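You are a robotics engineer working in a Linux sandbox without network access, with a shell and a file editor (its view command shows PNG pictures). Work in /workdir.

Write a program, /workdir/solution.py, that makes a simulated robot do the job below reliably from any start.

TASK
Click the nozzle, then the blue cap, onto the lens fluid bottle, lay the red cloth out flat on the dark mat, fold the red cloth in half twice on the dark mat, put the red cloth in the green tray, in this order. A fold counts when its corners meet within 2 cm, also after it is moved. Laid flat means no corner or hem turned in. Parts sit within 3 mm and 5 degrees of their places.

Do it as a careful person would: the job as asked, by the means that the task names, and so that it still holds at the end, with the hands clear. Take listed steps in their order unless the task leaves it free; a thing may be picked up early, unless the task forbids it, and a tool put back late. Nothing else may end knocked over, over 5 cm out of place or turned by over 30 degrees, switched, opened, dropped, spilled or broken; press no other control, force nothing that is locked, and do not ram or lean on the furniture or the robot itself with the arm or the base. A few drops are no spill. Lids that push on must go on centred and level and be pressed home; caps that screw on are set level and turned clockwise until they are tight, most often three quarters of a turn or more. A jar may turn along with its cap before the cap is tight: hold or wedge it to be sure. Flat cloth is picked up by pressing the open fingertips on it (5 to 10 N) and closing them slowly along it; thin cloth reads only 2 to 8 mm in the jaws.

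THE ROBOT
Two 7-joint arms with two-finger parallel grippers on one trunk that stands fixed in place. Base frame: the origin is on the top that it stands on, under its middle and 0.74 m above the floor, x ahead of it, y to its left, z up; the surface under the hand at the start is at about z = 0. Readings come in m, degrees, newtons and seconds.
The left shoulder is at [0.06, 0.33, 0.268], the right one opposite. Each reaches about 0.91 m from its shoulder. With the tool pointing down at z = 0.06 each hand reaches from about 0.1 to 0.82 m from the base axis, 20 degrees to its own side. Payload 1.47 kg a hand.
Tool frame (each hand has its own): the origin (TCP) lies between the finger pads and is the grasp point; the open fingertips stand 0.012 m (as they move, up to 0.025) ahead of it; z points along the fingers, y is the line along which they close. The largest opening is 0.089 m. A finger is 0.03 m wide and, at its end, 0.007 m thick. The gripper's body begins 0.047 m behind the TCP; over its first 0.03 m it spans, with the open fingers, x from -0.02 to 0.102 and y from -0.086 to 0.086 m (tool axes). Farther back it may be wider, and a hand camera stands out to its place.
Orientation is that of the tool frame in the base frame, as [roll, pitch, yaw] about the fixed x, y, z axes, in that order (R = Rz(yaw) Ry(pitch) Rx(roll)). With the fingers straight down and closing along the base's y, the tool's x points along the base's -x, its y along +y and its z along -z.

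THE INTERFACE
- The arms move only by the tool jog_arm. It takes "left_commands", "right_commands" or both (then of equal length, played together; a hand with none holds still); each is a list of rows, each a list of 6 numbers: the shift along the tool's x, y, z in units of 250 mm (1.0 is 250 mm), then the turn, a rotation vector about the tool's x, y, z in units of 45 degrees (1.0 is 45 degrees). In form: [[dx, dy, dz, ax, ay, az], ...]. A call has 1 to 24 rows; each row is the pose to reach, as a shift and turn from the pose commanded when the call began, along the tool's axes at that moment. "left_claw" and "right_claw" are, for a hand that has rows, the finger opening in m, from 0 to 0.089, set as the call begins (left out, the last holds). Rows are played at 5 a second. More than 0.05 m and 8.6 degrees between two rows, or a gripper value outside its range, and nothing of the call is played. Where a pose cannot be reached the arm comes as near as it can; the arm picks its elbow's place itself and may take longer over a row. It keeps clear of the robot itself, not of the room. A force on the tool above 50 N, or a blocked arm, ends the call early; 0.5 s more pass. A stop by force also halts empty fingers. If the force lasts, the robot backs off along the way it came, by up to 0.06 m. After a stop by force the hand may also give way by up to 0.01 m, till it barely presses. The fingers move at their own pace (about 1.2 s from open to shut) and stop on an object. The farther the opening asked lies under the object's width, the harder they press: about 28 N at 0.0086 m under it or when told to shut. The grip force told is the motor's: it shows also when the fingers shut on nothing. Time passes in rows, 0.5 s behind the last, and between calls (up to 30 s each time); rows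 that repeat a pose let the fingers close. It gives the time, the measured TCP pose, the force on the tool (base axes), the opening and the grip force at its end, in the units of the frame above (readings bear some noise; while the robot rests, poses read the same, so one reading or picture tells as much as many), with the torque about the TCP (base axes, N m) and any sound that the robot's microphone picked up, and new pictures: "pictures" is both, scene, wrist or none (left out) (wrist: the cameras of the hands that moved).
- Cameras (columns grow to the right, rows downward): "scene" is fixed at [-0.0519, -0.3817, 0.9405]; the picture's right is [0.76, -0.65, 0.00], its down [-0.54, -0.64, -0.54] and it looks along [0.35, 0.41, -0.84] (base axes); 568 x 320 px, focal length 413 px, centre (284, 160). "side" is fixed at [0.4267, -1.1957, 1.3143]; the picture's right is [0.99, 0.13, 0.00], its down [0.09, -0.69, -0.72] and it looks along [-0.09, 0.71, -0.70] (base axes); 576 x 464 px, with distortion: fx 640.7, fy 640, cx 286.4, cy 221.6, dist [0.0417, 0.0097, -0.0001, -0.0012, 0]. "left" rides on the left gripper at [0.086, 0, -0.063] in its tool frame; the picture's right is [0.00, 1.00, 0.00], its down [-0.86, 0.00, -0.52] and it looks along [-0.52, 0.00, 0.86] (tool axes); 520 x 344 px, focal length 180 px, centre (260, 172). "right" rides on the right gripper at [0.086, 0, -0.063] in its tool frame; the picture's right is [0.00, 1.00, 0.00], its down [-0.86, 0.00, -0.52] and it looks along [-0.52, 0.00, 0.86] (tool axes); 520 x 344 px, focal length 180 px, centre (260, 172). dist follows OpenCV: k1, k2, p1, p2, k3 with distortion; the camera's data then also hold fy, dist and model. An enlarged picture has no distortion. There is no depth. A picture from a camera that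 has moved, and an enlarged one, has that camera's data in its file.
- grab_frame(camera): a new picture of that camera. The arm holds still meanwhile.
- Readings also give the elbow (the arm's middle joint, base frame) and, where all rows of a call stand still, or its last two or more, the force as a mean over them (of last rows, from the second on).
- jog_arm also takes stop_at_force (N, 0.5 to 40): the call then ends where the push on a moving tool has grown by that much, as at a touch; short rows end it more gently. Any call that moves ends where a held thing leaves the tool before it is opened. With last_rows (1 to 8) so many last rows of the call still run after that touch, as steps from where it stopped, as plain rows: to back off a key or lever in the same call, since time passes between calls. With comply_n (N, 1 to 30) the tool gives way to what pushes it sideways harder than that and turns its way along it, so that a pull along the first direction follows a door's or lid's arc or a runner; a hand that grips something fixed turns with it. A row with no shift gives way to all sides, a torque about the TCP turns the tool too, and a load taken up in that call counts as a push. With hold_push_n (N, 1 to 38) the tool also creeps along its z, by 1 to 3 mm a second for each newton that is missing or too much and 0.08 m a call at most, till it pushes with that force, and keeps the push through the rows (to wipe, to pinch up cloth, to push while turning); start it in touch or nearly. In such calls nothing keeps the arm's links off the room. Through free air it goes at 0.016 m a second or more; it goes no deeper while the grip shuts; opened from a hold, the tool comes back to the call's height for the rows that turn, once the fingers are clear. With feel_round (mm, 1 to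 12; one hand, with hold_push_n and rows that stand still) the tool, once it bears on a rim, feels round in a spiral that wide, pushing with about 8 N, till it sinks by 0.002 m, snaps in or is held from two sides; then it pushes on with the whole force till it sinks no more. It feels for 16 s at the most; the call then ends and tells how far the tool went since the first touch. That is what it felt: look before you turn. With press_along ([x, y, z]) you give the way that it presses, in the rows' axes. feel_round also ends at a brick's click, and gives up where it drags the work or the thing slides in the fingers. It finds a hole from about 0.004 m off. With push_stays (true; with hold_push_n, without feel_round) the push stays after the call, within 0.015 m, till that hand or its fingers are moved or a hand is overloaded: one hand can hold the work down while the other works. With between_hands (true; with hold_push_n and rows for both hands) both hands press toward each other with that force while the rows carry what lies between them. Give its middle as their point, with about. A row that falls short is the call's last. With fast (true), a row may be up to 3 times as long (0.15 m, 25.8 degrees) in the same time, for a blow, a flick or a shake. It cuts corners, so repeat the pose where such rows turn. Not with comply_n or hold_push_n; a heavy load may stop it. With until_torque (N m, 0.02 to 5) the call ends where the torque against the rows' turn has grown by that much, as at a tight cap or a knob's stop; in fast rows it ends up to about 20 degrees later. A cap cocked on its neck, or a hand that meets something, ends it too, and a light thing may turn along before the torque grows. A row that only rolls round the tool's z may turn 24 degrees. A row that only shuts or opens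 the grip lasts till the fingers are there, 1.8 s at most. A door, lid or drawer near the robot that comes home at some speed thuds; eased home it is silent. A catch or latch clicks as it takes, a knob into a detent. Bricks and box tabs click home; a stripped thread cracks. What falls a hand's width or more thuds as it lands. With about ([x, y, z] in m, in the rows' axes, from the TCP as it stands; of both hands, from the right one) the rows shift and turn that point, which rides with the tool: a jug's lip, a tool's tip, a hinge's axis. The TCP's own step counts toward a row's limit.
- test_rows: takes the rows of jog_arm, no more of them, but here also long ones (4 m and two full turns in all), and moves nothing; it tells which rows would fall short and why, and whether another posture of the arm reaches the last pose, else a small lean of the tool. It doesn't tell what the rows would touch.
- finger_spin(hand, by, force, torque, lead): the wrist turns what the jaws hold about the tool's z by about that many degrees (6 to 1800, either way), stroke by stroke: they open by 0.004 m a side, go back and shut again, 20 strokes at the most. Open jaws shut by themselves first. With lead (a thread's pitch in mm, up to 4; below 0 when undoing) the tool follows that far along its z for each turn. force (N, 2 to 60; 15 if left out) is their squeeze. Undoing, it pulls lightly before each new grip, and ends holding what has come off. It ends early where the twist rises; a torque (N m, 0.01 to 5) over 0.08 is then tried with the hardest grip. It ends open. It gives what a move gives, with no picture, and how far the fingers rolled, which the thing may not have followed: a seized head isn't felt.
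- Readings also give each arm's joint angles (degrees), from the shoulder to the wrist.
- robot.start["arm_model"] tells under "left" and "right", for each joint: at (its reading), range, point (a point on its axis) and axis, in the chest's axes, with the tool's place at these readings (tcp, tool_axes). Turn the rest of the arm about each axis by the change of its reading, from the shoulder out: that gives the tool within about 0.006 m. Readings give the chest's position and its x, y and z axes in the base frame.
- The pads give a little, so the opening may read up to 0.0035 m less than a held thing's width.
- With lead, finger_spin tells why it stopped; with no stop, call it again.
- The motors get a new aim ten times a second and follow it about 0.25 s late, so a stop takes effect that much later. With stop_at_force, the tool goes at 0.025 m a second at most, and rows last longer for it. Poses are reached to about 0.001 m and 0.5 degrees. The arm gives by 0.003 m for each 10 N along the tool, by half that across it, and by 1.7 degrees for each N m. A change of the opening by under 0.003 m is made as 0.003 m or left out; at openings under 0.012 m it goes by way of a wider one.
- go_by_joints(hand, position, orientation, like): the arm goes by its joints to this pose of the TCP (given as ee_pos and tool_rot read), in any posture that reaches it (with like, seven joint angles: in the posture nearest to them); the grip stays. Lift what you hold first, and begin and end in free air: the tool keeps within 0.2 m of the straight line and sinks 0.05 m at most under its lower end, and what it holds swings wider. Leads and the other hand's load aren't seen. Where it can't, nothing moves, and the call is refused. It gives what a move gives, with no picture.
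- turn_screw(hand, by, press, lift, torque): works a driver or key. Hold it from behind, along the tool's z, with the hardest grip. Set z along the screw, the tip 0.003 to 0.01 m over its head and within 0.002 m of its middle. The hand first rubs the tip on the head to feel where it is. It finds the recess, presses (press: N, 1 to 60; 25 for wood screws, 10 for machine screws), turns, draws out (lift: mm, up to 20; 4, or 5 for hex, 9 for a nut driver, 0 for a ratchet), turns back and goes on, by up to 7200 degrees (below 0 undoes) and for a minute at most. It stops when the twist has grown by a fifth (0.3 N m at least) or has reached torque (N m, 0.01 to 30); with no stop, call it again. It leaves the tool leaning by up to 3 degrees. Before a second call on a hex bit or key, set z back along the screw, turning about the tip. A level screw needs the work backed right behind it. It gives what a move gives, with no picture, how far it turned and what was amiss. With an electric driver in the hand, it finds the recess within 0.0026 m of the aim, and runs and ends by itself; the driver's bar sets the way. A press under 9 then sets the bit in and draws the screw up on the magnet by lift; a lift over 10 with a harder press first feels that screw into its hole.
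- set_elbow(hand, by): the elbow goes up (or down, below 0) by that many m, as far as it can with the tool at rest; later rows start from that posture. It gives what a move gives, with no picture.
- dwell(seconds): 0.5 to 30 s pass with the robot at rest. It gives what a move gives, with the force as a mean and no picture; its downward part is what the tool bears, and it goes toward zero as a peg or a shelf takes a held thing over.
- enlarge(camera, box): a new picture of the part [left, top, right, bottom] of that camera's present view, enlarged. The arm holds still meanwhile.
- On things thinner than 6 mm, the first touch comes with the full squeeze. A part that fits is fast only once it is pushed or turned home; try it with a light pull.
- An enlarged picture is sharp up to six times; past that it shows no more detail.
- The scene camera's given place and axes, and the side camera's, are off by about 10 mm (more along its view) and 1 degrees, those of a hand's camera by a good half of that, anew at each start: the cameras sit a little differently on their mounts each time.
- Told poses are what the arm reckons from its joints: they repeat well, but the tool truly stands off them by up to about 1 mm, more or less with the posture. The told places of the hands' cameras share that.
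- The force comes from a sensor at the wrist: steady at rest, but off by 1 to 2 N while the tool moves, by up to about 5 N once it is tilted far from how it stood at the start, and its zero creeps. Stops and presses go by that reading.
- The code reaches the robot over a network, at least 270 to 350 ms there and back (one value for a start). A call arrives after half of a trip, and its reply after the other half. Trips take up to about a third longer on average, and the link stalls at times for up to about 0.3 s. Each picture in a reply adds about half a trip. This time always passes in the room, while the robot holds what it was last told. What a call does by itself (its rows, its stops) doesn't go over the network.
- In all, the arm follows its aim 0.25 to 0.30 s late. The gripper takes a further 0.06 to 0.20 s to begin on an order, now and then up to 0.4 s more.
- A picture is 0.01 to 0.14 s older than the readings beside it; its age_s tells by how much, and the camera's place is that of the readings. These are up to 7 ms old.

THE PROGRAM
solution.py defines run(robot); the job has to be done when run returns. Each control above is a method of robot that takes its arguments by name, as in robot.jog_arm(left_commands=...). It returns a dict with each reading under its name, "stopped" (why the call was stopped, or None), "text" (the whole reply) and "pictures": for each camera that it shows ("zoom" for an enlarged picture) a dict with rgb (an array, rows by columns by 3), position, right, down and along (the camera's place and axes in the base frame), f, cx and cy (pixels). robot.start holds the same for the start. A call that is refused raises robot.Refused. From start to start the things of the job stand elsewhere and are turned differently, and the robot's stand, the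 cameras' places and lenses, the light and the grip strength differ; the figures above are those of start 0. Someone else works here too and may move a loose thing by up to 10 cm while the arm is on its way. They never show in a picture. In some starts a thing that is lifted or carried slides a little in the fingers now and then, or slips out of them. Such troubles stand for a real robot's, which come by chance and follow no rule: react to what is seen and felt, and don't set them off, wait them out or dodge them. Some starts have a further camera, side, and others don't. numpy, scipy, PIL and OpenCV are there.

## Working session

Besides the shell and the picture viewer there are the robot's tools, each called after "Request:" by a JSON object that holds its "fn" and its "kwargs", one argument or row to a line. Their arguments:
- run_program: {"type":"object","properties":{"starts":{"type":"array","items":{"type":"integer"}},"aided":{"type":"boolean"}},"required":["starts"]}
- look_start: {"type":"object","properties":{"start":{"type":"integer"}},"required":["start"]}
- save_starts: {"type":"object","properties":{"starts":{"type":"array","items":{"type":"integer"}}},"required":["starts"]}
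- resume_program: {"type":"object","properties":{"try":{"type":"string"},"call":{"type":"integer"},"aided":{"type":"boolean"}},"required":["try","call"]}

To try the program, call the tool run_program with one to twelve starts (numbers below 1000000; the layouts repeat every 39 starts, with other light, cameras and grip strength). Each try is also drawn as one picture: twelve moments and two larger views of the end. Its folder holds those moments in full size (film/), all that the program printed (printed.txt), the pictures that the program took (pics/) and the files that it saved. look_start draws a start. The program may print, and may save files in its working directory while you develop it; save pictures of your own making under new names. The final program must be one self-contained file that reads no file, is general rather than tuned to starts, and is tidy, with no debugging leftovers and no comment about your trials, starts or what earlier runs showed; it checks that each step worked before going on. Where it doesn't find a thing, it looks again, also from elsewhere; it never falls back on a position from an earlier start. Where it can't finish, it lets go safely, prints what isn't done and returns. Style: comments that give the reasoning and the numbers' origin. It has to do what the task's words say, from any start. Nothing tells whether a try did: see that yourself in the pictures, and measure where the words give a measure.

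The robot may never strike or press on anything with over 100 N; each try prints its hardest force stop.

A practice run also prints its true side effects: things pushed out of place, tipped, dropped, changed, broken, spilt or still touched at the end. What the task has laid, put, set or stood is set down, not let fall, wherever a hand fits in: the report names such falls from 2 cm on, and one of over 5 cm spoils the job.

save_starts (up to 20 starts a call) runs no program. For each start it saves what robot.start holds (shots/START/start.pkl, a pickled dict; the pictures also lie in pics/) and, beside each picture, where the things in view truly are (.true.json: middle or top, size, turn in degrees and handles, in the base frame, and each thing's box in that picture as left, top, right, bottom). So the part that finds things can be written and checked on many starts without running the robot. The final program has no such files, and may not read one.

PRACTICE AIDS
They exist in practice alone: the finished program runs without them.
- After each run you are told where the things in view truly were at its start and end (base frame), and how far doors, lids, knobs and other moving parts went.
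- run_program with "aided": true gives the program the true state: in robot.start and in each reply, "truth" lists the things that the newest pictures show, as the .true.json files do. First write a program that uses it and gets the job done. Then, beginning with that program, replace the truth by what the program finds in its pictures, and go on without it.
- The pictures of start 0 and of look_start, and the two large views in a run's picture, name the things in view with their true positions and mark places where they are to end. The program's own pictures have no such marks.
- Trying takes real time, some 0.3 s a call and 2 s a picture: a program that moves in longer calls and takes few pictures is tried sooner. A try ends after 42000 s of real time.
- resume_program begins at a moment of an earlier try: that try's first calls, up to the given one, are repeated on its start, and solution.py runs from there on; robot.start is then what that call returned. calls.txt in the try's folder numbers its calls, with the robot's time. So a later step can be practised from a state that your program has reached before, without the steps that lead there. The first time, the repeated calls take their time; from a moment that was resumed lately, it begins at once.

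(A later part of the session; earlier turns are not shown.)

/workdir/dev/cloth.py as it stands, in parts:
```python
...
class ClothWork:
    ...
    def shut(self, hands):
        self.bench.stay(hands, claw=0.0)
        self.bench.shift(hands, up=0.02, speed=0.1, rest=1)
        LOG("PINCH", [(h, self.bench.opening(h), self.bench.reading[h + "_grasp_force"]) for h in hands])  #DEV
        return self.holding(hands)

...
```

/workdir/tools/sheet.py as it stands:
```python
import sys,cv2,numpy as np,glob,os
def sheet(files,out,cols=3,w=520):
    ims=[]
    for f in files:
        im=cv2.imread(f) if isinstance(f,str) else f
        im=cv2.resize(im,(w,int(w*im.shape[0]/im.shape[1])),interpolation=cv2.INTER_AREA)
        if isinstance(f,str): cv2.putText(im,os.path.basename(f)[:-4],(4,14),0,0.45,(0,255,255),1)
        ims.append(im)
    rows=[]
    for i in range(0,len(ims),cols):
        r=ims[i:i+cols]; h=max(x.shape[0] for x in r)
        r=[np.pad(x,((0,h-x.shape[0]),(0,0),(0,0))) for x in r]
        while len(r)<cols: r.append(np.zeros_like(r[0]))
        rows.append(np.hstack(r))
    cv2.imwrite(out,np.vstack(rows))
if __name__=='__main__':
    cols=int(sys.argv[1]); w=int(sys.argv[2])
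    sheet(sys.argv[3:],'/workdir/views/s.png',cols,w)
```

```bash
cd /workdir && for s in 7 11 14 26 21 25 3 19 23; do echo "== $s"; grep -E "^(TRIAL|OFF (before|drawn|tent|hung|laid|released|c)|STAGE|CARRY|PINCH.*xx)" runs/047_start$s/log.txt | grep -vE "^OFF (before|tent|hung|laid) 1" | cut -c1-150; done | head -220
```

```text
== 7
STAGE flat 8
OFF released 1 e [-151, -118, -126, -127] u [131, 137, -156, -147] z [1, 1, 1, 2] top 0.015 spread 34
OFF before 2 e [63, 53, -231, -226] u [-73, -75, -56, -89]
OFF drawn 2 e [51, 38, -215, -209] u [-76, -76, -60, -91] z [1, 2, 1, 1] top 0.022 spread 267
TRIAL sim off [0.0031, 0.0021]
OFF before 2 e [227, 220, -47, -48] u [-75, -74, -50, -80]
OFF drawn 2 e [219, 211, -47, -41] u [-49, -47, -47, -76] z [1, 2, 1, 4] top 0.034 spread 265
TRIAL seq off [0.0036, 0.0023]
OFF before 2 e [99, 91, -183, -188] u [-71, -70, -49, -74]
OFF drawn 2 e [87, 79, -171, -173] u [-62, -65, -60, -88] z [1, 2, 1, 1] top 0.031 spread 262
TRIAL seq off [0.0029, 0.0036]
OFF before 2 e [182, 173, -92, -94] u [-64, -64, -54, -81]
OFF drawn 2 e [172, 163, -95, -99] u [-47, -49, -34, -61] z [1, 2, 1, 1] top 0.043 spread 271
TRIAL seq light [0.0029, 0.0021]
STAGE fold1
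== 11
STAGE flat 9
OFF released 1 e [-137, -137, -129, -125] u [146, 142, -147, -150] z [1, 1, 1, 1] top 0.014 spread 5
OFF before 2 e [59, 62, -231, -235] u [-75, -71, -80, -79]
OFF drawn 2 e [42, 47, -216, -222] u [-78, -74, -81, -81] z [1, 1, 1, 1] top 0.02 spread 268
TRIAL sim off [0.0029, 0.0035]
OFF before 2 e [230, 231, -53, -58] u [-69, -69, -72, -71]
OFF drawn 2 e [217, 218, -41, -44] u [-70, -69, -74, -75] z [1, 1, 2, 1] top 0.021 spread 262
TRIAL sim off [0.0026, 0.0019]
OFF before 2 e [97, 98, -174, -178] u [-70, -68, -75, -75]
OFF drawn 2 e [84, 84, -172, -177] u [-72, -70, -79, -77] z [1, 1, 1, 1] top 0.019 spread 261
TRIAL sim light [0.0026, 0.0019]
OFF before 2 e [190, 188, -94, -98] u [-64, -62, -75, -73]
OFF drawn 2 e [177, 175, -82, -88] u [-69, -68, -75, -75] z [1, 2, 1, 1] top 0.019 spread 265
TRIAL sim off [0.0032, 0.0026]
STAGE fold1
OFF before 2 e [137, 135, -129, -134] u [-75, -73, -74, -74]
OFF drawn 2 e [122, 121, -120, -141] u [-85, -83, -71, -57] z [1, 2, 1, 1] top 0.019 spread 265
TRIAL sim light [0.0029, 0.0019]
STAGE fold2 none
STAGE fold1
OFF before 2 e [143, 136, -110, -140] u [-70, -70, -84, -69]
OFF drawn 2 e [129, 125, -97, -131] u [-82, -80, -87, -71] z [1, 2, 1, 1] top 0.021 spread 260
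TRIAL sim off [0.0032, 0.0026]
OFF tent 2 e [114, 111, -58, -112] u [-68, -67, -84, -63] z [1, 2, 1, 1] top 0.077 spread 226
OFF hung 2 e [10, 8, -25, -13] u [-23, -68, -79, 3] z [1, 43, 95, 1] top 0.19 spread 125
OFF laid 2 e [-181, -132, -107, -180] u [-6, -71, -66, 23] z [1, 1, 2, 1] top 0.03 spread 115
OFF released 2 e [-176, -127, -101, -176] u [-6, -71, -65, 23] z [1, 1, 2, 1] top 0.03 spread 115
STAGE packet spread 115
CARRY room 0.003 tilt 35 lean [19.677  32.3651]
OFF c0 2 e [-688, -630, -606, -692] u [219, 162, 171, 247] z [1, 1, 2, 1] top 0.03 spread 115
STAGE packet spread 116
CARRY room 0.003 tilt 20 lean [22.1576 18.3983]
OFF c0 2 e [-679, -618, -594, -682] u [206, 147, 157, 234] z [1, 1, 2, 1] top 0.03 spread 116
OFF c1 2 e [-185, -126, -97, -188] u [-24, -86, -83, 3] z [1, 1, 2, 1] top 0.041 spread 125
OFF c2 2 e [-205, -118, -82, -205] u [-36, -93, -95, -10] z [5, 26, 5, 24] top 0.043 spread 150
OFF c3 2 e [-221, -133, -99, -220] u [-28, -84, -89, -2] z [5, 26, 5, 24] top 0.042 spread 151
STAGE tray spread 151
== 14
STAGE flat 17
OFF released 1 e [-138, -140, -134, -132] u [150, 146, -147, -146] z [1, 3, 1, 2] top 0.007 spread 5
STAGE fold1
OFF before 2 e [146, 145, -147, -151] u [-76, -74, -74, -72]
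OFF drawn 2 e [132, 131, -130, -134] u [-68, -65, -70, -70] z [1, 2, 3, 1] top 0.036 spread 266
TRIAL seq light [0.0024, 0.0019]
STAGE fold2 none
STAGE fold1
OFF before 2 e [137, 137, -141, -142] u [-85, -81, -79, -78]
OFF drawn 2 e [122, 124, -128, -131] u [-84, -78, -75, -74] z [1, 1, 2, 1] top 0.037 spread 254
TRIAL seq light [0.0048, 0.0019]
STAGE fold2 none
STAGE fold1
OFF before 2 e [134, 137, -140, -143] u [-86, -79, -77, -76]
OFF drawn 2 e [122, 127, -127, -130] u [-81, -71, -75, -74] z [1, 1, 2, 1] top 0.037 spread 257
TRIAL seq light [0.0024, 0.0019]
STAGE fold2 none
== 26
STAGE flat 6
OFF released 1 e [-139, -140, -113, -100] u [134, 131, -158, -160] z [1, 2, 1, 1] top 0.014 spread 13
OFF before 2 e [57, 60, -233, -236] u [-79, -66, -75, -73]
OFF drawn 2 e [40, 46, -220, -223] u [-78, -69, -75, -74] z [1, 1, 2, 1] top 0.021 spread 269
TRIAL sim light [0.0019, 0.0036]
OFF before 2 e [219, 223, -53, -56] u [-73, -68, -71, -70]
OFF drawn 2 e [218, 221, -40, -43] u [-74, -69, -72, -70] z [1, 1, 2, 2] top 0.02 spread 265
TRIAL sim off [0.0029, 0.0036]
OFF before 2 e [96, 99, -182, -182] u [-73, -67, -70, -69]
OFF drawn 2 e [82, 86, -172, -171] u [-96, -91, -74, -73] z [1, 1, 2, 1] top 0.016 spread 259
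TRIAL seq off [0.0, 0.0024]
OFF before 2 e [178, 175, -97, -96] u [-74, -71, -72, -72]
OFF drawn 2 e [175, 171, -85, -87] u [-62, -59, -74, -73] z [1, 2, 2, 1] top 0.031 spread 262
TRIAL seq off [0.0017, 0.0024]
STAGE fold1
OFF before 2 e [140, 138, -138, -141] u [-63, -60, -67, -64]
OFF drawn 2 e [132, 129, -128, -129] u [-60, -58, -68, -65] z [1, 2, 1, 1] top 0.037 spread 261
TRIAL seq light [0.0024, 0.0048]
OFF tent 2 e [102, 100, -103, -104] u [-69, -66, -71, -68] z [1, 2, 1, 1] top 0.075 spread 206
OFF hung 2 e [0, 19, -9, -8] u [-68, -67, -68, -68] z [35, 42, 38, 35] top 0.182 spread 28
OFF laid 2 e [-147, -132, -148, -151] u [-67, -74, -66, -66] z [1, 1, 3, 2] top 0.031 spread 20
OFF released 2 e [-140, -125, -142, -143] u [-67, -74, -66, -66] z [1, 1, 3, 2] top 0.021 spread 20
STAGE packet spread 20
CARRY room 0.005 tilt 35 lean [-4.6836 32.2143]
OFF c0 2 e [-436, -420, -438, -439] u [165, 158, 166, 166] z [1, 1, 3, 2] top 0.021 spread 20
OFF c1 2 e [-131, -115, -130, -133] u [-68, -76, -68, -67] z [1, 1, 3, 2] top 0.036 spread 20
OFF c2 2 e [-148, -146, -146, -148] u [-53, -55, -55, -53] z [5, 5, 7, 7] top 0.036 spread 4
OFF c3 2 e [-168, -166, -166, -168] u [-53, -55, -55, -53] z [5, 5, 7, 7] top 0.026 spread 4
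STAGE tray spread 4
== 21
STAGE flat 15
OFF released 1 e [-136, -140, -129, -127] u [142, 143, -149, -152] z [1, 3, 1, 3] top 0.013 spread 4
OFF before 2 e [57, 60, -235, -234] u [-72, -70, -70, -67]
OFF drawn 2 e [41, 43, -220, -219] u [-77, -75, -62, -59] z [1, 1, 2, 1] top 0.032 spread 264
TRIAL seq off [0.0036, 0.0036]
STAGE fold1
OFF before 2 e [142, 145, -143, -142] u [-73, -71, -68, -65]
OFF drawn 2 e [131, 132, -130, -130] u [-64, -62, -67, -65] z [1, 3, 2, 1] top 0.033 spread 262
TRIAL seq off [0.004, 0.0048]
OFF tent 2 e [102, 103, -101, -103] u [-74, -72, -73, -72] z [1, 3, 3, 1] top 0.074 spread 206
OFF hung 2 e [-6, 2, -37, -18] u [-70, -68, -67, -68] z [34, 35, 43, 35] top 0.18 spread 39
OFF laid 2 e [-147, -139, -147, -149] u [-71, -72, -70, -71] z [1, 1, 3, 2] top 0.025 spread 10
OFF released 2 e [-141, -132, -141, -142] u [-71, -72, -69, -71] z [1, 1, 3, 2] top 0.015 spread 10
STAGE packet spread 10
CARRY room 0.004 tilt 35 lean [ 3.0201 30.0287]
OFF c0 2 e [-429, -420, -429, -430] u [167, 165, 168, 166] z [1, 1, 3, 2] top 0.015 spread 10
OFF c1 2 e [-131, -124, -132, -133] u [-70, -72, -69, -69] z [1, 1, 3, 2] top 0.035 spread 9
OFF c2 2 e [-147, -143, -145, -147] u [-43, -46, -42, -43] z [6, 5, 9, 7] top 0.039 spread 6
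OFF c3 2 e [-165, -161, -163, -165] u [-40, -42, -39, -40] z [6, 5, 8, 7] top 0.027 spread 5
STAGE tray spread 5
== 25
STAGE flat 9
OFF released 1 e [-138, -135, -123, -125] u [143, 140, -149, -148] z [2, 6, 1, 1] top 0.01 spread 6
OFF before 2 e [233, 232, -57, -60] u [-72, -73, -69, -72]
OFF drawn 2 e [220, 219, -40, -44] u [-84, -85, -73, -75] z [2, 2, 2, 1] top 0.02 spread 264
TRIAL sim light [0.002, 0.0024]
OFF before 2 e [95, 94, -174, -175] u [-73, -73, -71, -72]
OFF drawn 2 e [86, 85, -175, -175] u [-68, -70, -59, -60] z [1, 2, 8, 3] top 0.035 spread 261
TRIAL seq light [0.0024, 0.006]
OFF before 2 e [184, 182, -96, -96] u [-75, -75, -67, -70]
OFF drawn 2 e [176, 174, -84, -83] u [-82, -80, -71, -74] z [1, 2, 8, 1] top 0.02 spread 261
TRIAL sim light [0.0024, 0.0024]
STAGE fold1
OFF before 2 e [135, 134, -127, -134] u [-77, -76, -71, -72]
OFF drawn 2 e [138, 136, -117, -123] u [-64, -62, -71, -73] z [1, 2, 9, 3] top 0.035 spread 261
TRIAL seq light [0.0036, 0.0112]
STAGE fold2 none
STAGE fold1
OFF before 2 e [142, 140, -135, -141] u [-74, -73, -64, -66]
OFF drawn 2 e [131, 128, -119, -124] u [-74, -72, -74, -76] z [1, 2, 9, 4] top 0.032 spread 255
TRIAL seq off [0.0036, 0.0036]
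OFF tent 2 e [103, 101, -96, -101] u [-77, -75, -75, -77] z [1, 2, 9, 3] top 0.074 spread 204
OFF hung 2 e [-25, -23, -40, -28] u [-73, -71, -70, -66] z [46, 58, 61, 49] top 0.189 spread 21
OFF laid 2 e [-148, -135, -144, -151] u [-74, -70, -73, -44] z [1, 1, 7, 8] top 0.026 spread 31
OFF released 2 e [-142, -130, -139, -145] u [-74, -70, -73, -43] z [1, 1, 9, 8] top 0.022 spread 32
STAGE packet spread 32
CARRY room 0.006 tilt 35 lean [11.1074 33.5729]
OFF c0 2 e [-638, -625, -634, -639] u [215, 219, 216, 246] z [1, 1, 9, 8] top 0.022 spread 32
OFF c1 2 e [-135, -123, -110, -136] u [-65, -62, -75, -35] z [1, 1, 12, 9] top 0.037 spread 47
OFF c2 2 e [-154, -148, -116, -149] u [-31, -35, -55, -3] z [11, 11, 15, 11] top 0.051 spread 62
OFF c3 2 e [-173, -168, -135, -168] u [-27, -31, -50, 1] z [11, 11, 16, 12] top 0.035 spread 60
STAGE tray spread 60
== 3
STAGE flat 6
OFF released 1 e [-137, -138, -133, -130] u [147, 143, -142, -148] z [1, 5, 1, 1] top 0.013 spread 7
OFF before 2 e [52, 58, -233, -237] u [-76, -73, -70, -69]
OFF drawn 2 e [38, 42, -214, -225] u [-77, -74, -64, -55] z [1, 1, 3, 1] top 0.034 spread 268
TRIAL seq off [0.0027, 0.0023]
OFF before 2 e [226, 232, -49, -60] u [-65, -62, -71, -62]
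OFF drawn 2 e [217, 221, -34, -44] u [-57, -53, -77, -72] z [1, 2, 1, 1] top 0.034 spread 266
TRIAL seq off [0.0027, 0.0103]
OFF before 2 e [96, 100, -176, -188] u [-73, -69, -74, -65]
OFF drawn 2 e [91, 92, -165, -177] u [-70, -70, -84, -77] z [1, 1, 4, 1] top 0.019 spread 269
TRIAL sim light [0.003, 0.003]
OFF before 2 e [180, 181, -83, -95] u [-75, -74, -78, -71]
OFF drawn 2 e [175, 175, -67, -82] u [-57, -56, -80, -76] z [1, 2, 4, 1] top 0.034 spread 258
TRIAL seq off [0.0023, 0.0023]
STAGE fold1
OFF before 2 e [139, 138, -121, -139] u [-68, -67, -81, -73]
OFF drawn 2 e [134, 133, -115, -133] u [-73, -72, -79, -71] z [1, 2, 5, 1] top 0.019 spread 267
TRIAL sim off [0.0027, 0.0027]
OFF tent 2 e [110, 110, -85, -105] u [-66, -65, -89, -83] z [1, 2, 4, 1] top 0.07 spread 216
OFF hung 2 e [-20, -12, -54, -39] u [-66, -59, -81, -67] z [30, 28, 74, 30] top 0.185 spread 66
OFF laid 2 e [-150, -147, -122, -156] u [-70, -72, -87, -78] z [2, 1, 6, 1] top 0.03 spread 35
OFF released 2 e [-142, -140, -115, -149] u [-71, -73, -88, -78] z [2, 1, 6, 1] top 0.023 spread 36
STAGE packet spread 36
CARRY room 0.004 tilt 0 lean [30.  0.]
OFF c0 2 e [-577, -575, -550, -584] u [223, 221, 205, 216] z [2, 1, 6, 1] top 0.023 spread 36
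OFF c1 2 e [-143, -140, -113, -149] u [-59, -62, -75, -64] z [2, 1, 6, 1] top 0.034 spread 38
OFF c2 2 e [-146, -143, -112, -151] u [-18, -21, -43, -21] z [6, 5, 9, 6] top 0.056 spread 44
OFF c3 2 e [-160, -158, -127, -165] u [-6, -10, -32, -10] z [6, 5, 9, 6] top 0.028 spread 44
STAGE tray spread 44
== 19
STAGE flat 8
OFF released 1 e [-138, -140, -132, -127] u [147, 144, -148, -145] z [1, 8, 1, 15] top 0.015 spread 15
OFF before 2 e [56, 53, -236, -239] u [-76, -72, -73, -71]
OFF drawn 2 e [39, 37, -222, -225] u [-77, -74, -83, -79] z [1, 10, 8, 1] top 0.019 spread 264
TRIAL sim off [0.0029, 0.0019]
OFF before 2 e [220, 222, -54, -58] u [-70, -70, -76, -72]
OFF drawn 2 e [215, 216, -42, -45] u [-69, -70, -76, -74] z [1, 12, 6, 3] top 0.017 spread 261
TRIAL sim light [0.004, 0.0048]
OFF before 2 e [93, 94, -182, -184] u [-72, -72, -76, -74]
OFF drawn 2 e [85, 80, -172, -173] u [-76, -77, -77, -76] z [1, 12, 6, 2] top 0.019 spread 258
TRIAL sim off [0.0032, 0.0019]
OFF before 2 e [179, 177, -98, -99] u [-69, -70, -73, -71]
OFF drawn 2 e [170, 168, -88, -90] u [-63, -64, -72, -69] z [1, 12, 6, 1] top 0.036 spread 260
TRIAL seq light [0.0024, 0.0019]
STAGE fold1
OFF before 2 e [135, 135, -138, -143] u [-67, -68, -70, -67]
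OFF drawn 2 e [127, 125, -130, -133] u [-71, -71, -74, -72] z [1, 12, 6, 1] top 0.02 spread 260
TRIAL sim off [0.0032, 0.0036]
OFF tent 2 e [101, 99, -97, -100] u [-75, -75, -80, -78] z [1, 11, 6, 1] top 0.076 spread 202
OFF hung 2 e [9, 18, -17, -11] u [-66, -67, -70, -65] z [33, 37, 37, 31] top 0.183 spread 35
OFF laid 2 e [-148, -137, -146, -151] u [-71, -76, -72, -71] z [1, 1, 10, 6] top 0.029 spread 16
OFF released 2 e [-140, -130, -138, -143] u [-72, -77, -73, -71] z [1, 1, 10, 6] top 0.015 spread 15
STAGE packet spread 15
CARRY room 0.003 tilt 35 lean [14.9674 29.9971]
OFF c0 2 e [-455, -445, -453, -458] u [171, 167, 170, 172] z [1, 1, 10, 6] top 0.015 spread 15
STAGE packet spread 14
CARRY room 0.004 tilt 20 lean [16.5278 17.0391]
OFF c0 2 e [-446, -436, -441, -448] u [165, 159, 163, 165] z [1, 1, 10, 6] top 0.01 spread 14
== 23
STAGE flat 11
OFF released 1 e [-135, -138, -123, -127] u [144, 141, -148, -150] z [3, 13, 1, 1] top 0.016 spread 11
OFF before 2 e [57, 59, -232, -235] u [-67, -71, -77, -74]
OFF drawn 2 e [47, 46, -214, -219] u [-74, -77, -83, -82] z [1, 1, 14, 3] top 0.016 spread 266
TRIAL sim off [0.0025, 0.0022]
```

```bash
cd /workdir && ls runs/047_start11/p_* | head -20; python3 tools/sheet.py 6 310 $(ls runs/047_start11/p_00[1-9]*.jpg runs/047_start11/p_01[0-2]*.jpg runs/047_start19/p_00[1-9]*.jpg runs/047_start19/p_01[0-2]*.jpg runs/047_start14/p_00[1-6]*.jpg)
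```

```text
runs/047_start11/p_001_drawn.jpg
runs/047_start11/p_002_eased.jpg
runs/047_start11/p_003_shut.jpg
runs/047_start11/p_004_drawn.jpg
runs/047_start11/p_005_eased.jpg
runs/047_start11/p_006_shut.jpg
runs/047_start11/p_007_drawn.jpg
runs/047_start11/p_008_eased.jpg
runs/047_start11/p_009_shut.jpg
runs/047_start11/p_010_drawn.jpg
runs/047_start11/p_011_eased.jpg
runs/047_start11/p_012_shut.jpg
runs/047_start11/p_013_drawn.jpg
runs/047_start11/p_014_eased.jpg
runs/047_start11/p_015_shut.jpg
runs/047_start11/p_016_drawn.jpg
runs/047_start11/p_017_eased.jpg
runs/047_start11/p_018_shut.jpg
runs/047_start11/p_019_tent.jpg
```

View /workdir/views/s.png

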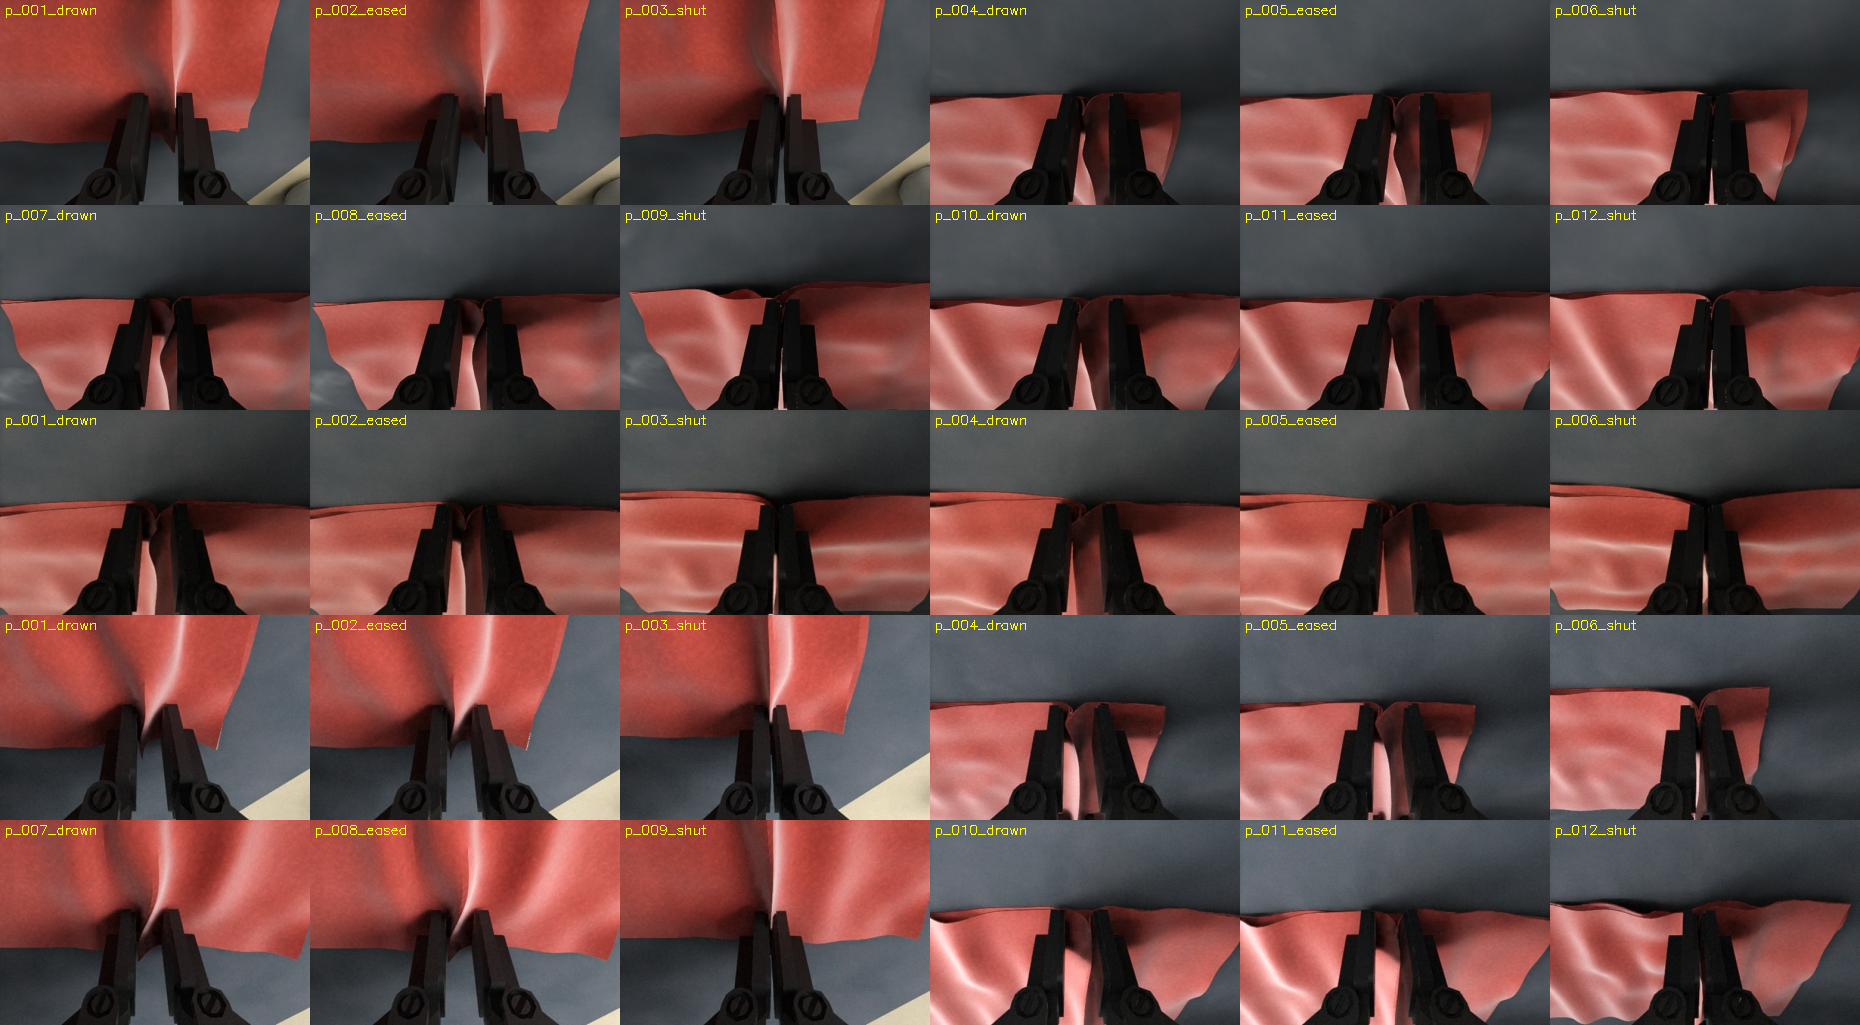

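```bash
cd /workdir && cat > /tmp/sh.py <<'E'
import glob,cv2,numpy as np,re,sys
ims=[]
for s in sys.argv[2].split(','):
    tr=[l.split(None,1)[1].strip() for l in open(f'runs/{sys.argv[1]}_start{s}/log.txt') if l.startswith('TRIAL')]
    for f,t in zip(sorted(glob.glob(f'runs/{sys.argv[1]}_start{s}/p_*shut.jpg')),tr):
        im=cv2.imread(f); im=cv2.resize(im[60:290,110:410],(380,291),interpolation=cv2.INTER_CUBIC)
        im=(255*(im/255.)**0.7).astype(np.uint8)
        cv2.putText(im,s+' '+t,(4,18),0,0.55,(0,255,255),1); ims.append(im)
while len(ims)%5: ims.append(0*ims[0])
cv2.imwrite('views/s.png',np.vstack([np.hstack(ims[i:i+5]) for i in range(0,len(ims),5)]))
E
python3 /tmp/sh.py 047 14,19,26,11
```

```text
(no output)
```

View /workdir/views/s.png

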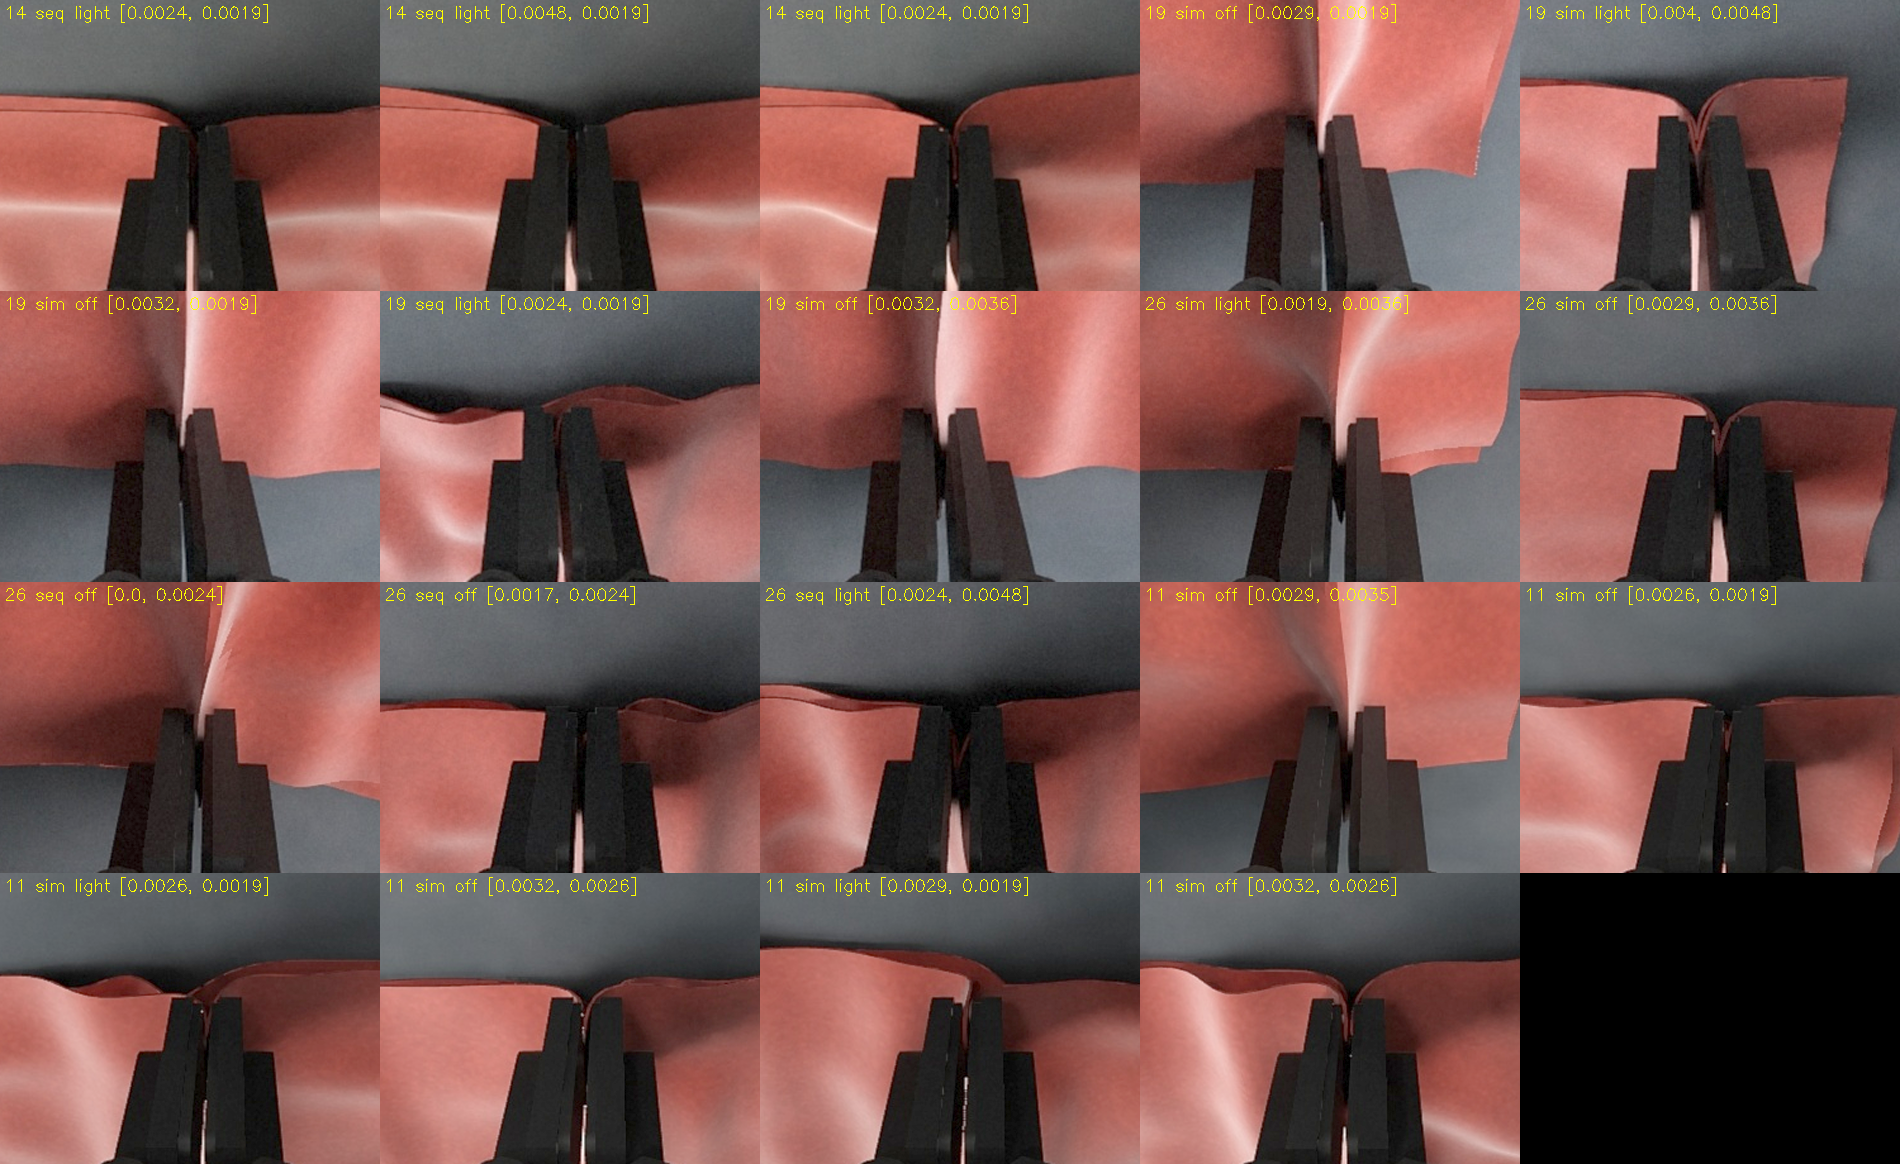

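```bash
cd /workdir && for s in 7 11 14 26 21 25 3 19 23; do echo "== $s"; grep -B1 -E "^TRIAL" runs/047_start$s/log.txt | grep PINCH | cut -c7-100 | tr '\n' ' '; echo; done; grep -n "TRIAL" runs/047_start14/log.txt | head -1; awk '/^FOLD2/{c++} c==1' runs/047_start14/log.txt | head -32 | cut -c1-260 | sed 's/J\[[^]]*\]//g'
```

```text
== 7
[('left', 0.0031, 5.6), ('right', 0.0021, 27.7)] [('left', 0.0036, 5.3), ('right', 0.0023, 27.5)] [('left', 0.0029, 5.6), ('right', 0.0036, 9.6)] [('left', 0.0029, 4.0), ('right', 0.0021, 27.4)] 
== 11
[('left', 0.0029, 11.9), ('right', 0.0035, 8.0)] [('left', 0.0026, 28.1), ('right', 0.0019, 27.2)] [('left', 0.0026, 27.8), ('right', 0.0019, 10.4)] [('left', 0.0032, 10.4), ('right', 0.0026, 4.1)] [('left', 0.0029, 10.8), ('right', 0.0019, 27.6)] [('left', 0.0032, 6.4), ('right', 0.0026, 27.7)] 
== 14
[('left', 0.0024, 28.1), ('right', 0.0019, 28.1)] [('left', 0.0048, 4.8), ('right', 0.0019, 27.5)] [('left', 0.0024, 27.8), ('right', 0.0019, 28.4)] 
== 26
[('left', 0.0019, 8.1), ('right', 0.0036, 8.7)] [('left', 0.0029, 27.6), ('right', 0.0036, 28.3)] [('left', 0.0, 0.0), ('right', 0.0024, 4.9)] [('left', 0.0017, 28.1), ('right', 0.0024, 4.2)] [('left', 0.0024, 28.0), ('right', 0.0048, 6.0)] 
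== 21
[('left', 0.0036, 4.3), ('right', 0.0036, 27.9)] [('left', 0.004, 5.1), ('right', 0.0048, 7.8)] 
== 25
[('left', 0.002, 5.4), ('right', 0.0024, 6.9)] [('left', 0.0024, 27.9), ('right', 0.006, 6.0)] [('left', 0.0024, 28.0), ('right', 0.0024, 4.2)] [('left', 0.0036, 5.7), ('right', 0.0112, 26.8)] [('left', 0.0036, 4.3), ('right', 0.0036, 9.7)] 
== 3
[('left', 0.0027, 12.4), ('right', 0.0023, 5.8)] [('left', 0.0027, 7.2), ('right', 0.0103, 27.6)] [('left', 0.003, 5.3), ('right', 0.003, 10.2)] [('left', 0.0023, 27.9), ('right', 0.0023, 4.6)] [('left', 0.0027, 6.3), ('right', 0.0027, 10.2)] 
== 19
[('left', 0.0029, 6.9), ('right', 0.0019, 27.5)] [('left', 0.004, 6.1), ('right', 0.0048, 8.4)] [('left', 0.0032, 6.8), ('right', 0.0019, 27.8)] [('left', 0.0024, 27.7), ('right', 0.0019, 11.0)] [('left', 0.0032, 3.5), ('right', 0.0036, 28.2)] 
== 23
[('left', 0.0025, 27.5), ('right', 0.0022, 27.4)] [('left', 0.004, 3.6), ('right', 0.004, 16.9)] [('left', 0.0032, 8.2), ('right', 0.0022, 27.6)] [('left', 0.0025, 8.1), ('right', 0.0022, 27.7)] [('left', 0.0032, 3.8), ('right', 0.0029, 28.5)] 
415:TRIAL seq light [0.0024, 0.0019]
FOLD2 room 0.010 lean [array([-6., -5.]), array([2., 1.])] ridge 37
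OFF before 2 e [146, 145, -147, -151] u [-76, -74, -74, -72]
PICK order seq
PICK end light
  #351 go_by_joints t734.0 real2279 {'hand': 'left'} | l n0 [0.4544, 0.2029, 0.1994] F[-0.2, -0.2, 0.6] w0.0888 g0.0  
  #352 go_by_joints t738.5 real2282 {'hand': 'right'} | r n0 [0.3097, 0.095, 0.1997] F[-0.3, 0.1, 0.0] w0.0888 g0.1  
  #353 jog_arm t740.4 real2284 {'left_claw': 0.043, 'right_claw': 0.043} | l n5 [0.4308, 0.1849, 0.0506] F[0.0, -0.3, 0.7] w0.0429 g0.1  | r n5 [0.3326, 0.1128, 0.0498] F[-0.5, 0.5, 0.5] w0.0432 g0.2 
  #354 jog_arm t742.7 real2288 {'stop_at_force': 3} | l n10 [0.4308, 0.1846, 0.0266] F[-0.5, -0.1, 1.5] w0.0429 g0.4  stopped in row 8 (left hand): the force on the tool changed by as much as was asked; the commanded pose now lies o
  #355 jog_arm t744.9 real2295 {'stop_at_force': 3} | r n9 [0.3327, 0.1127, 0.0265] F[-0.1, 0.8, 1.7] w0.0432 g0.4  stopped in row 7 (right hand): the force on the tool changed by as much as was asked; the commanded pose now li
  #356 jog_arm t746.4 real2301 {'hold_push_n': 8} | l n3 [0.4317, 0.1842, 0.0266] F[-1.1, 0.7, 8.5] w0.0432 g0.4  | r n3 [0.3332, 0.1137, 0.0261] F[-1.1, -1.0, 7.6] w0.0432 g0.5  
  #357 jog_arm t748.2 real2311 {'hold_push_n': 8, 'left_claw': 0.0295} | l n2 [0.432, 0.1835, 0.0275] F[0.2, -1.5, 9.6] w0.0285 g0.8  
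  #358 jog_arm t749.6 real2319 {'hold_push_n': 8, 'left_claw': 0.016} | l n2 [0.4305, 0.1845, 0.0282] F[-0.2, -1.7, 9.8] w0.0144 g0.4  
  #359 jog_arm t751.2 real2329 {'hold_push_n': 2} | l n4 [0.429, 0.1863, 0.0282] F[0.0, -0.8, 3.3] w0.0144 g0.3  
  #360 jog_arm t753.5 real2344 {'hold_push_n': 2, 'left_claw': 0.0} | l n2 [0.4279, 0.1862, 0.0278] F[0.0, -0.2, 1.2] w0.0024 g27.7  
  #361 jog_arm t755.2 real2355 {'stop_at_force': 2.5} | l n2 [0.428, 0.1864, 0.0476] F[-0.6, -0.5, 0.3] w0.0024 g27.8  
  #362 jog_arm t757.1 real2368 {'stop_at_force': 2} | l n8 [0.4319, 0.1888, 0.0477] F[-0.5, -0.3, 0.3] w0.0024 g27.5  stopped in row 5 (left hand): the force on the tool changed by as much as was asked; the commanded pose now lies on
  #363 jog_arm t759.0 real2381 {'hold_push_n': 8, 'right_claw': 0.0295} | r n2 [0.3356, 0.1153, 0.0272] F[-0.5, -0.1, 7.9] w0.028 g1.7  
  #364 jog_arm t760.8 real2394 {'hold_push_n': 8, 'right_claw': 0.016} | r n2 [0.3337, 0.1136, 0.0275] F[0.9, 1.1, 7.9] w0.016 g0.8  
OFF drawn 2 e [132, 131, -130, -134] u [-68, -65, -70, -70] z [1, 2, 3, 1] top 0.036 spread 266
  #368 jog_arm t764.0 real2416 {'hold_push_n': 2} | r n4 [0.3323, 0.1115, 0.0276] F[0.8, 1.7, 2.7] w0.016 g0.7  
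  #371 jog_arm t767.9 real2439 {'hold_push_n': 2, 'right_claw': 0.0} | r n2 [0.3318, 0.1108, 0.0272] F[-0.1, 0.4, 1.1] w0.0019 g28.0  
  #372 jog_arm t769.4 real2447 {} | l n3 [0.4298, 0.1856, 0.0395] F[-0.1, 0.0, 0.6] w0.0024 g28.1  | r n3 [0.3335, 0.113, 0.0389] F[-0.2, 0.3, 0.5] w0.0019 g28.1  
PINCH [('left', 0.0024, 28.1), ('right', 0.0019, 28.1)]
TRIAL seq light [0.0024, 0.0019]
  #375 jog_arm t771.5 real2459 {} | l n1 [0.4305, 0.1849, 0.031] F[-0.1, -0.2, 0.4] w0.0024 g27.8  | r n1 [0.3333, 0.1131, 0.0319] F[-0.2, 0.3, 0.3] w0.0019 g28.5  
  #376 jog_arm t772.8 real2467 {'hold_push_n': 5} | l n2 [0.4299, 0.1844, 0.0279] F[0.3, -0.2, 1.2] w0.0024 g28.4  | r n2 [0.3334, 0.1131, 0.0276] F[-0.5, 0.5, 0.3] w0.0019 g28.0  
  #377 jog_arm t775.2 real2479 {'hold_push_n': 5, 'left_claw': 0.045, 'right_claw': 0.045} | l n3 [0.4308, 0.1844, 0.0264] F[-0.7, 0.8, 6.7] w0.0451 g0.9  | r n3 [0.3338, 0.1137, 0.0257] F[-0.9, -0.3, 4.4] w0.0448 g0.8 J[44, 28, 15,
  #378 jog_arm t776.7 real2484 {} | l n3 [0.4296, 0.185, 0.0638] F[-0.1, -0.1, 0.3] w0.0451 g0.1  | r n3 [0.3329, 0.113, 0.0635] F[-0.5, 0.1, 0.1] w0.0445 g0.1  
  #379 jog_arm t778.4 real2485 {'left_claw': 0.089, 'right_claw': 0.089} | l n4 [0.4536, 0.2021, 0.2003] F[-0.1, -0.1, 0.2] w0.0888 g0.1  | r n4 [0.3092, 0.0953, 0.1999] F[-0.3, 0.4, 0.3] w0.0888 g0.1  
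STAGE fold2 none
  #380 go_by_joints t782.7 real2488 {'hand': 'right'} | r n0 [0.3304, -0.2701, 0.2999] F[0.0, 0.6, 0.4] w0.0888 g0.0  
  #381 go_by_joints t784.6 real2489 {'hand': 'left'} | l n0 [0.3148, 0.1574, 0.3367] F[-0.1, -0.3, 0.0] w0.0888 g0.0  
```

```bash
cd /workdir && python3 - <<'E'
import cv2,numpy as np,glob
fs=[('14',1),('14',2),('14',3),('14',7),('14',8),('14',9),('19',4),('19',5),('19',6),('11',16),('11',17),('11',18),('11',19),('21',7),('26',16)]
ims=[]
for s,n in fs:
    f=glob.glob(f'runs/047_start{s}/p_{n:03d}_*')[0]; im=cv2.imread(f)
    im=cv2.resize(im[90:260,160:360] if 'tent' not in f else im[0:306,80:440],(376,320),interpolation=cv2.INTER_CUBIC)
    im=(255*(im/255.)**0.55).astype(np.uint8); cv2.putText(im,s+' '+f[-13:-4],(4,18),0,0.6,(0,255,255),1); ims.append(im)
cv2.imwrite('views/s.png',np.vstack([np.hstack(ims[i:i+3]) for i in range(0,15,3)]))
E
```

```text
(no output)
```

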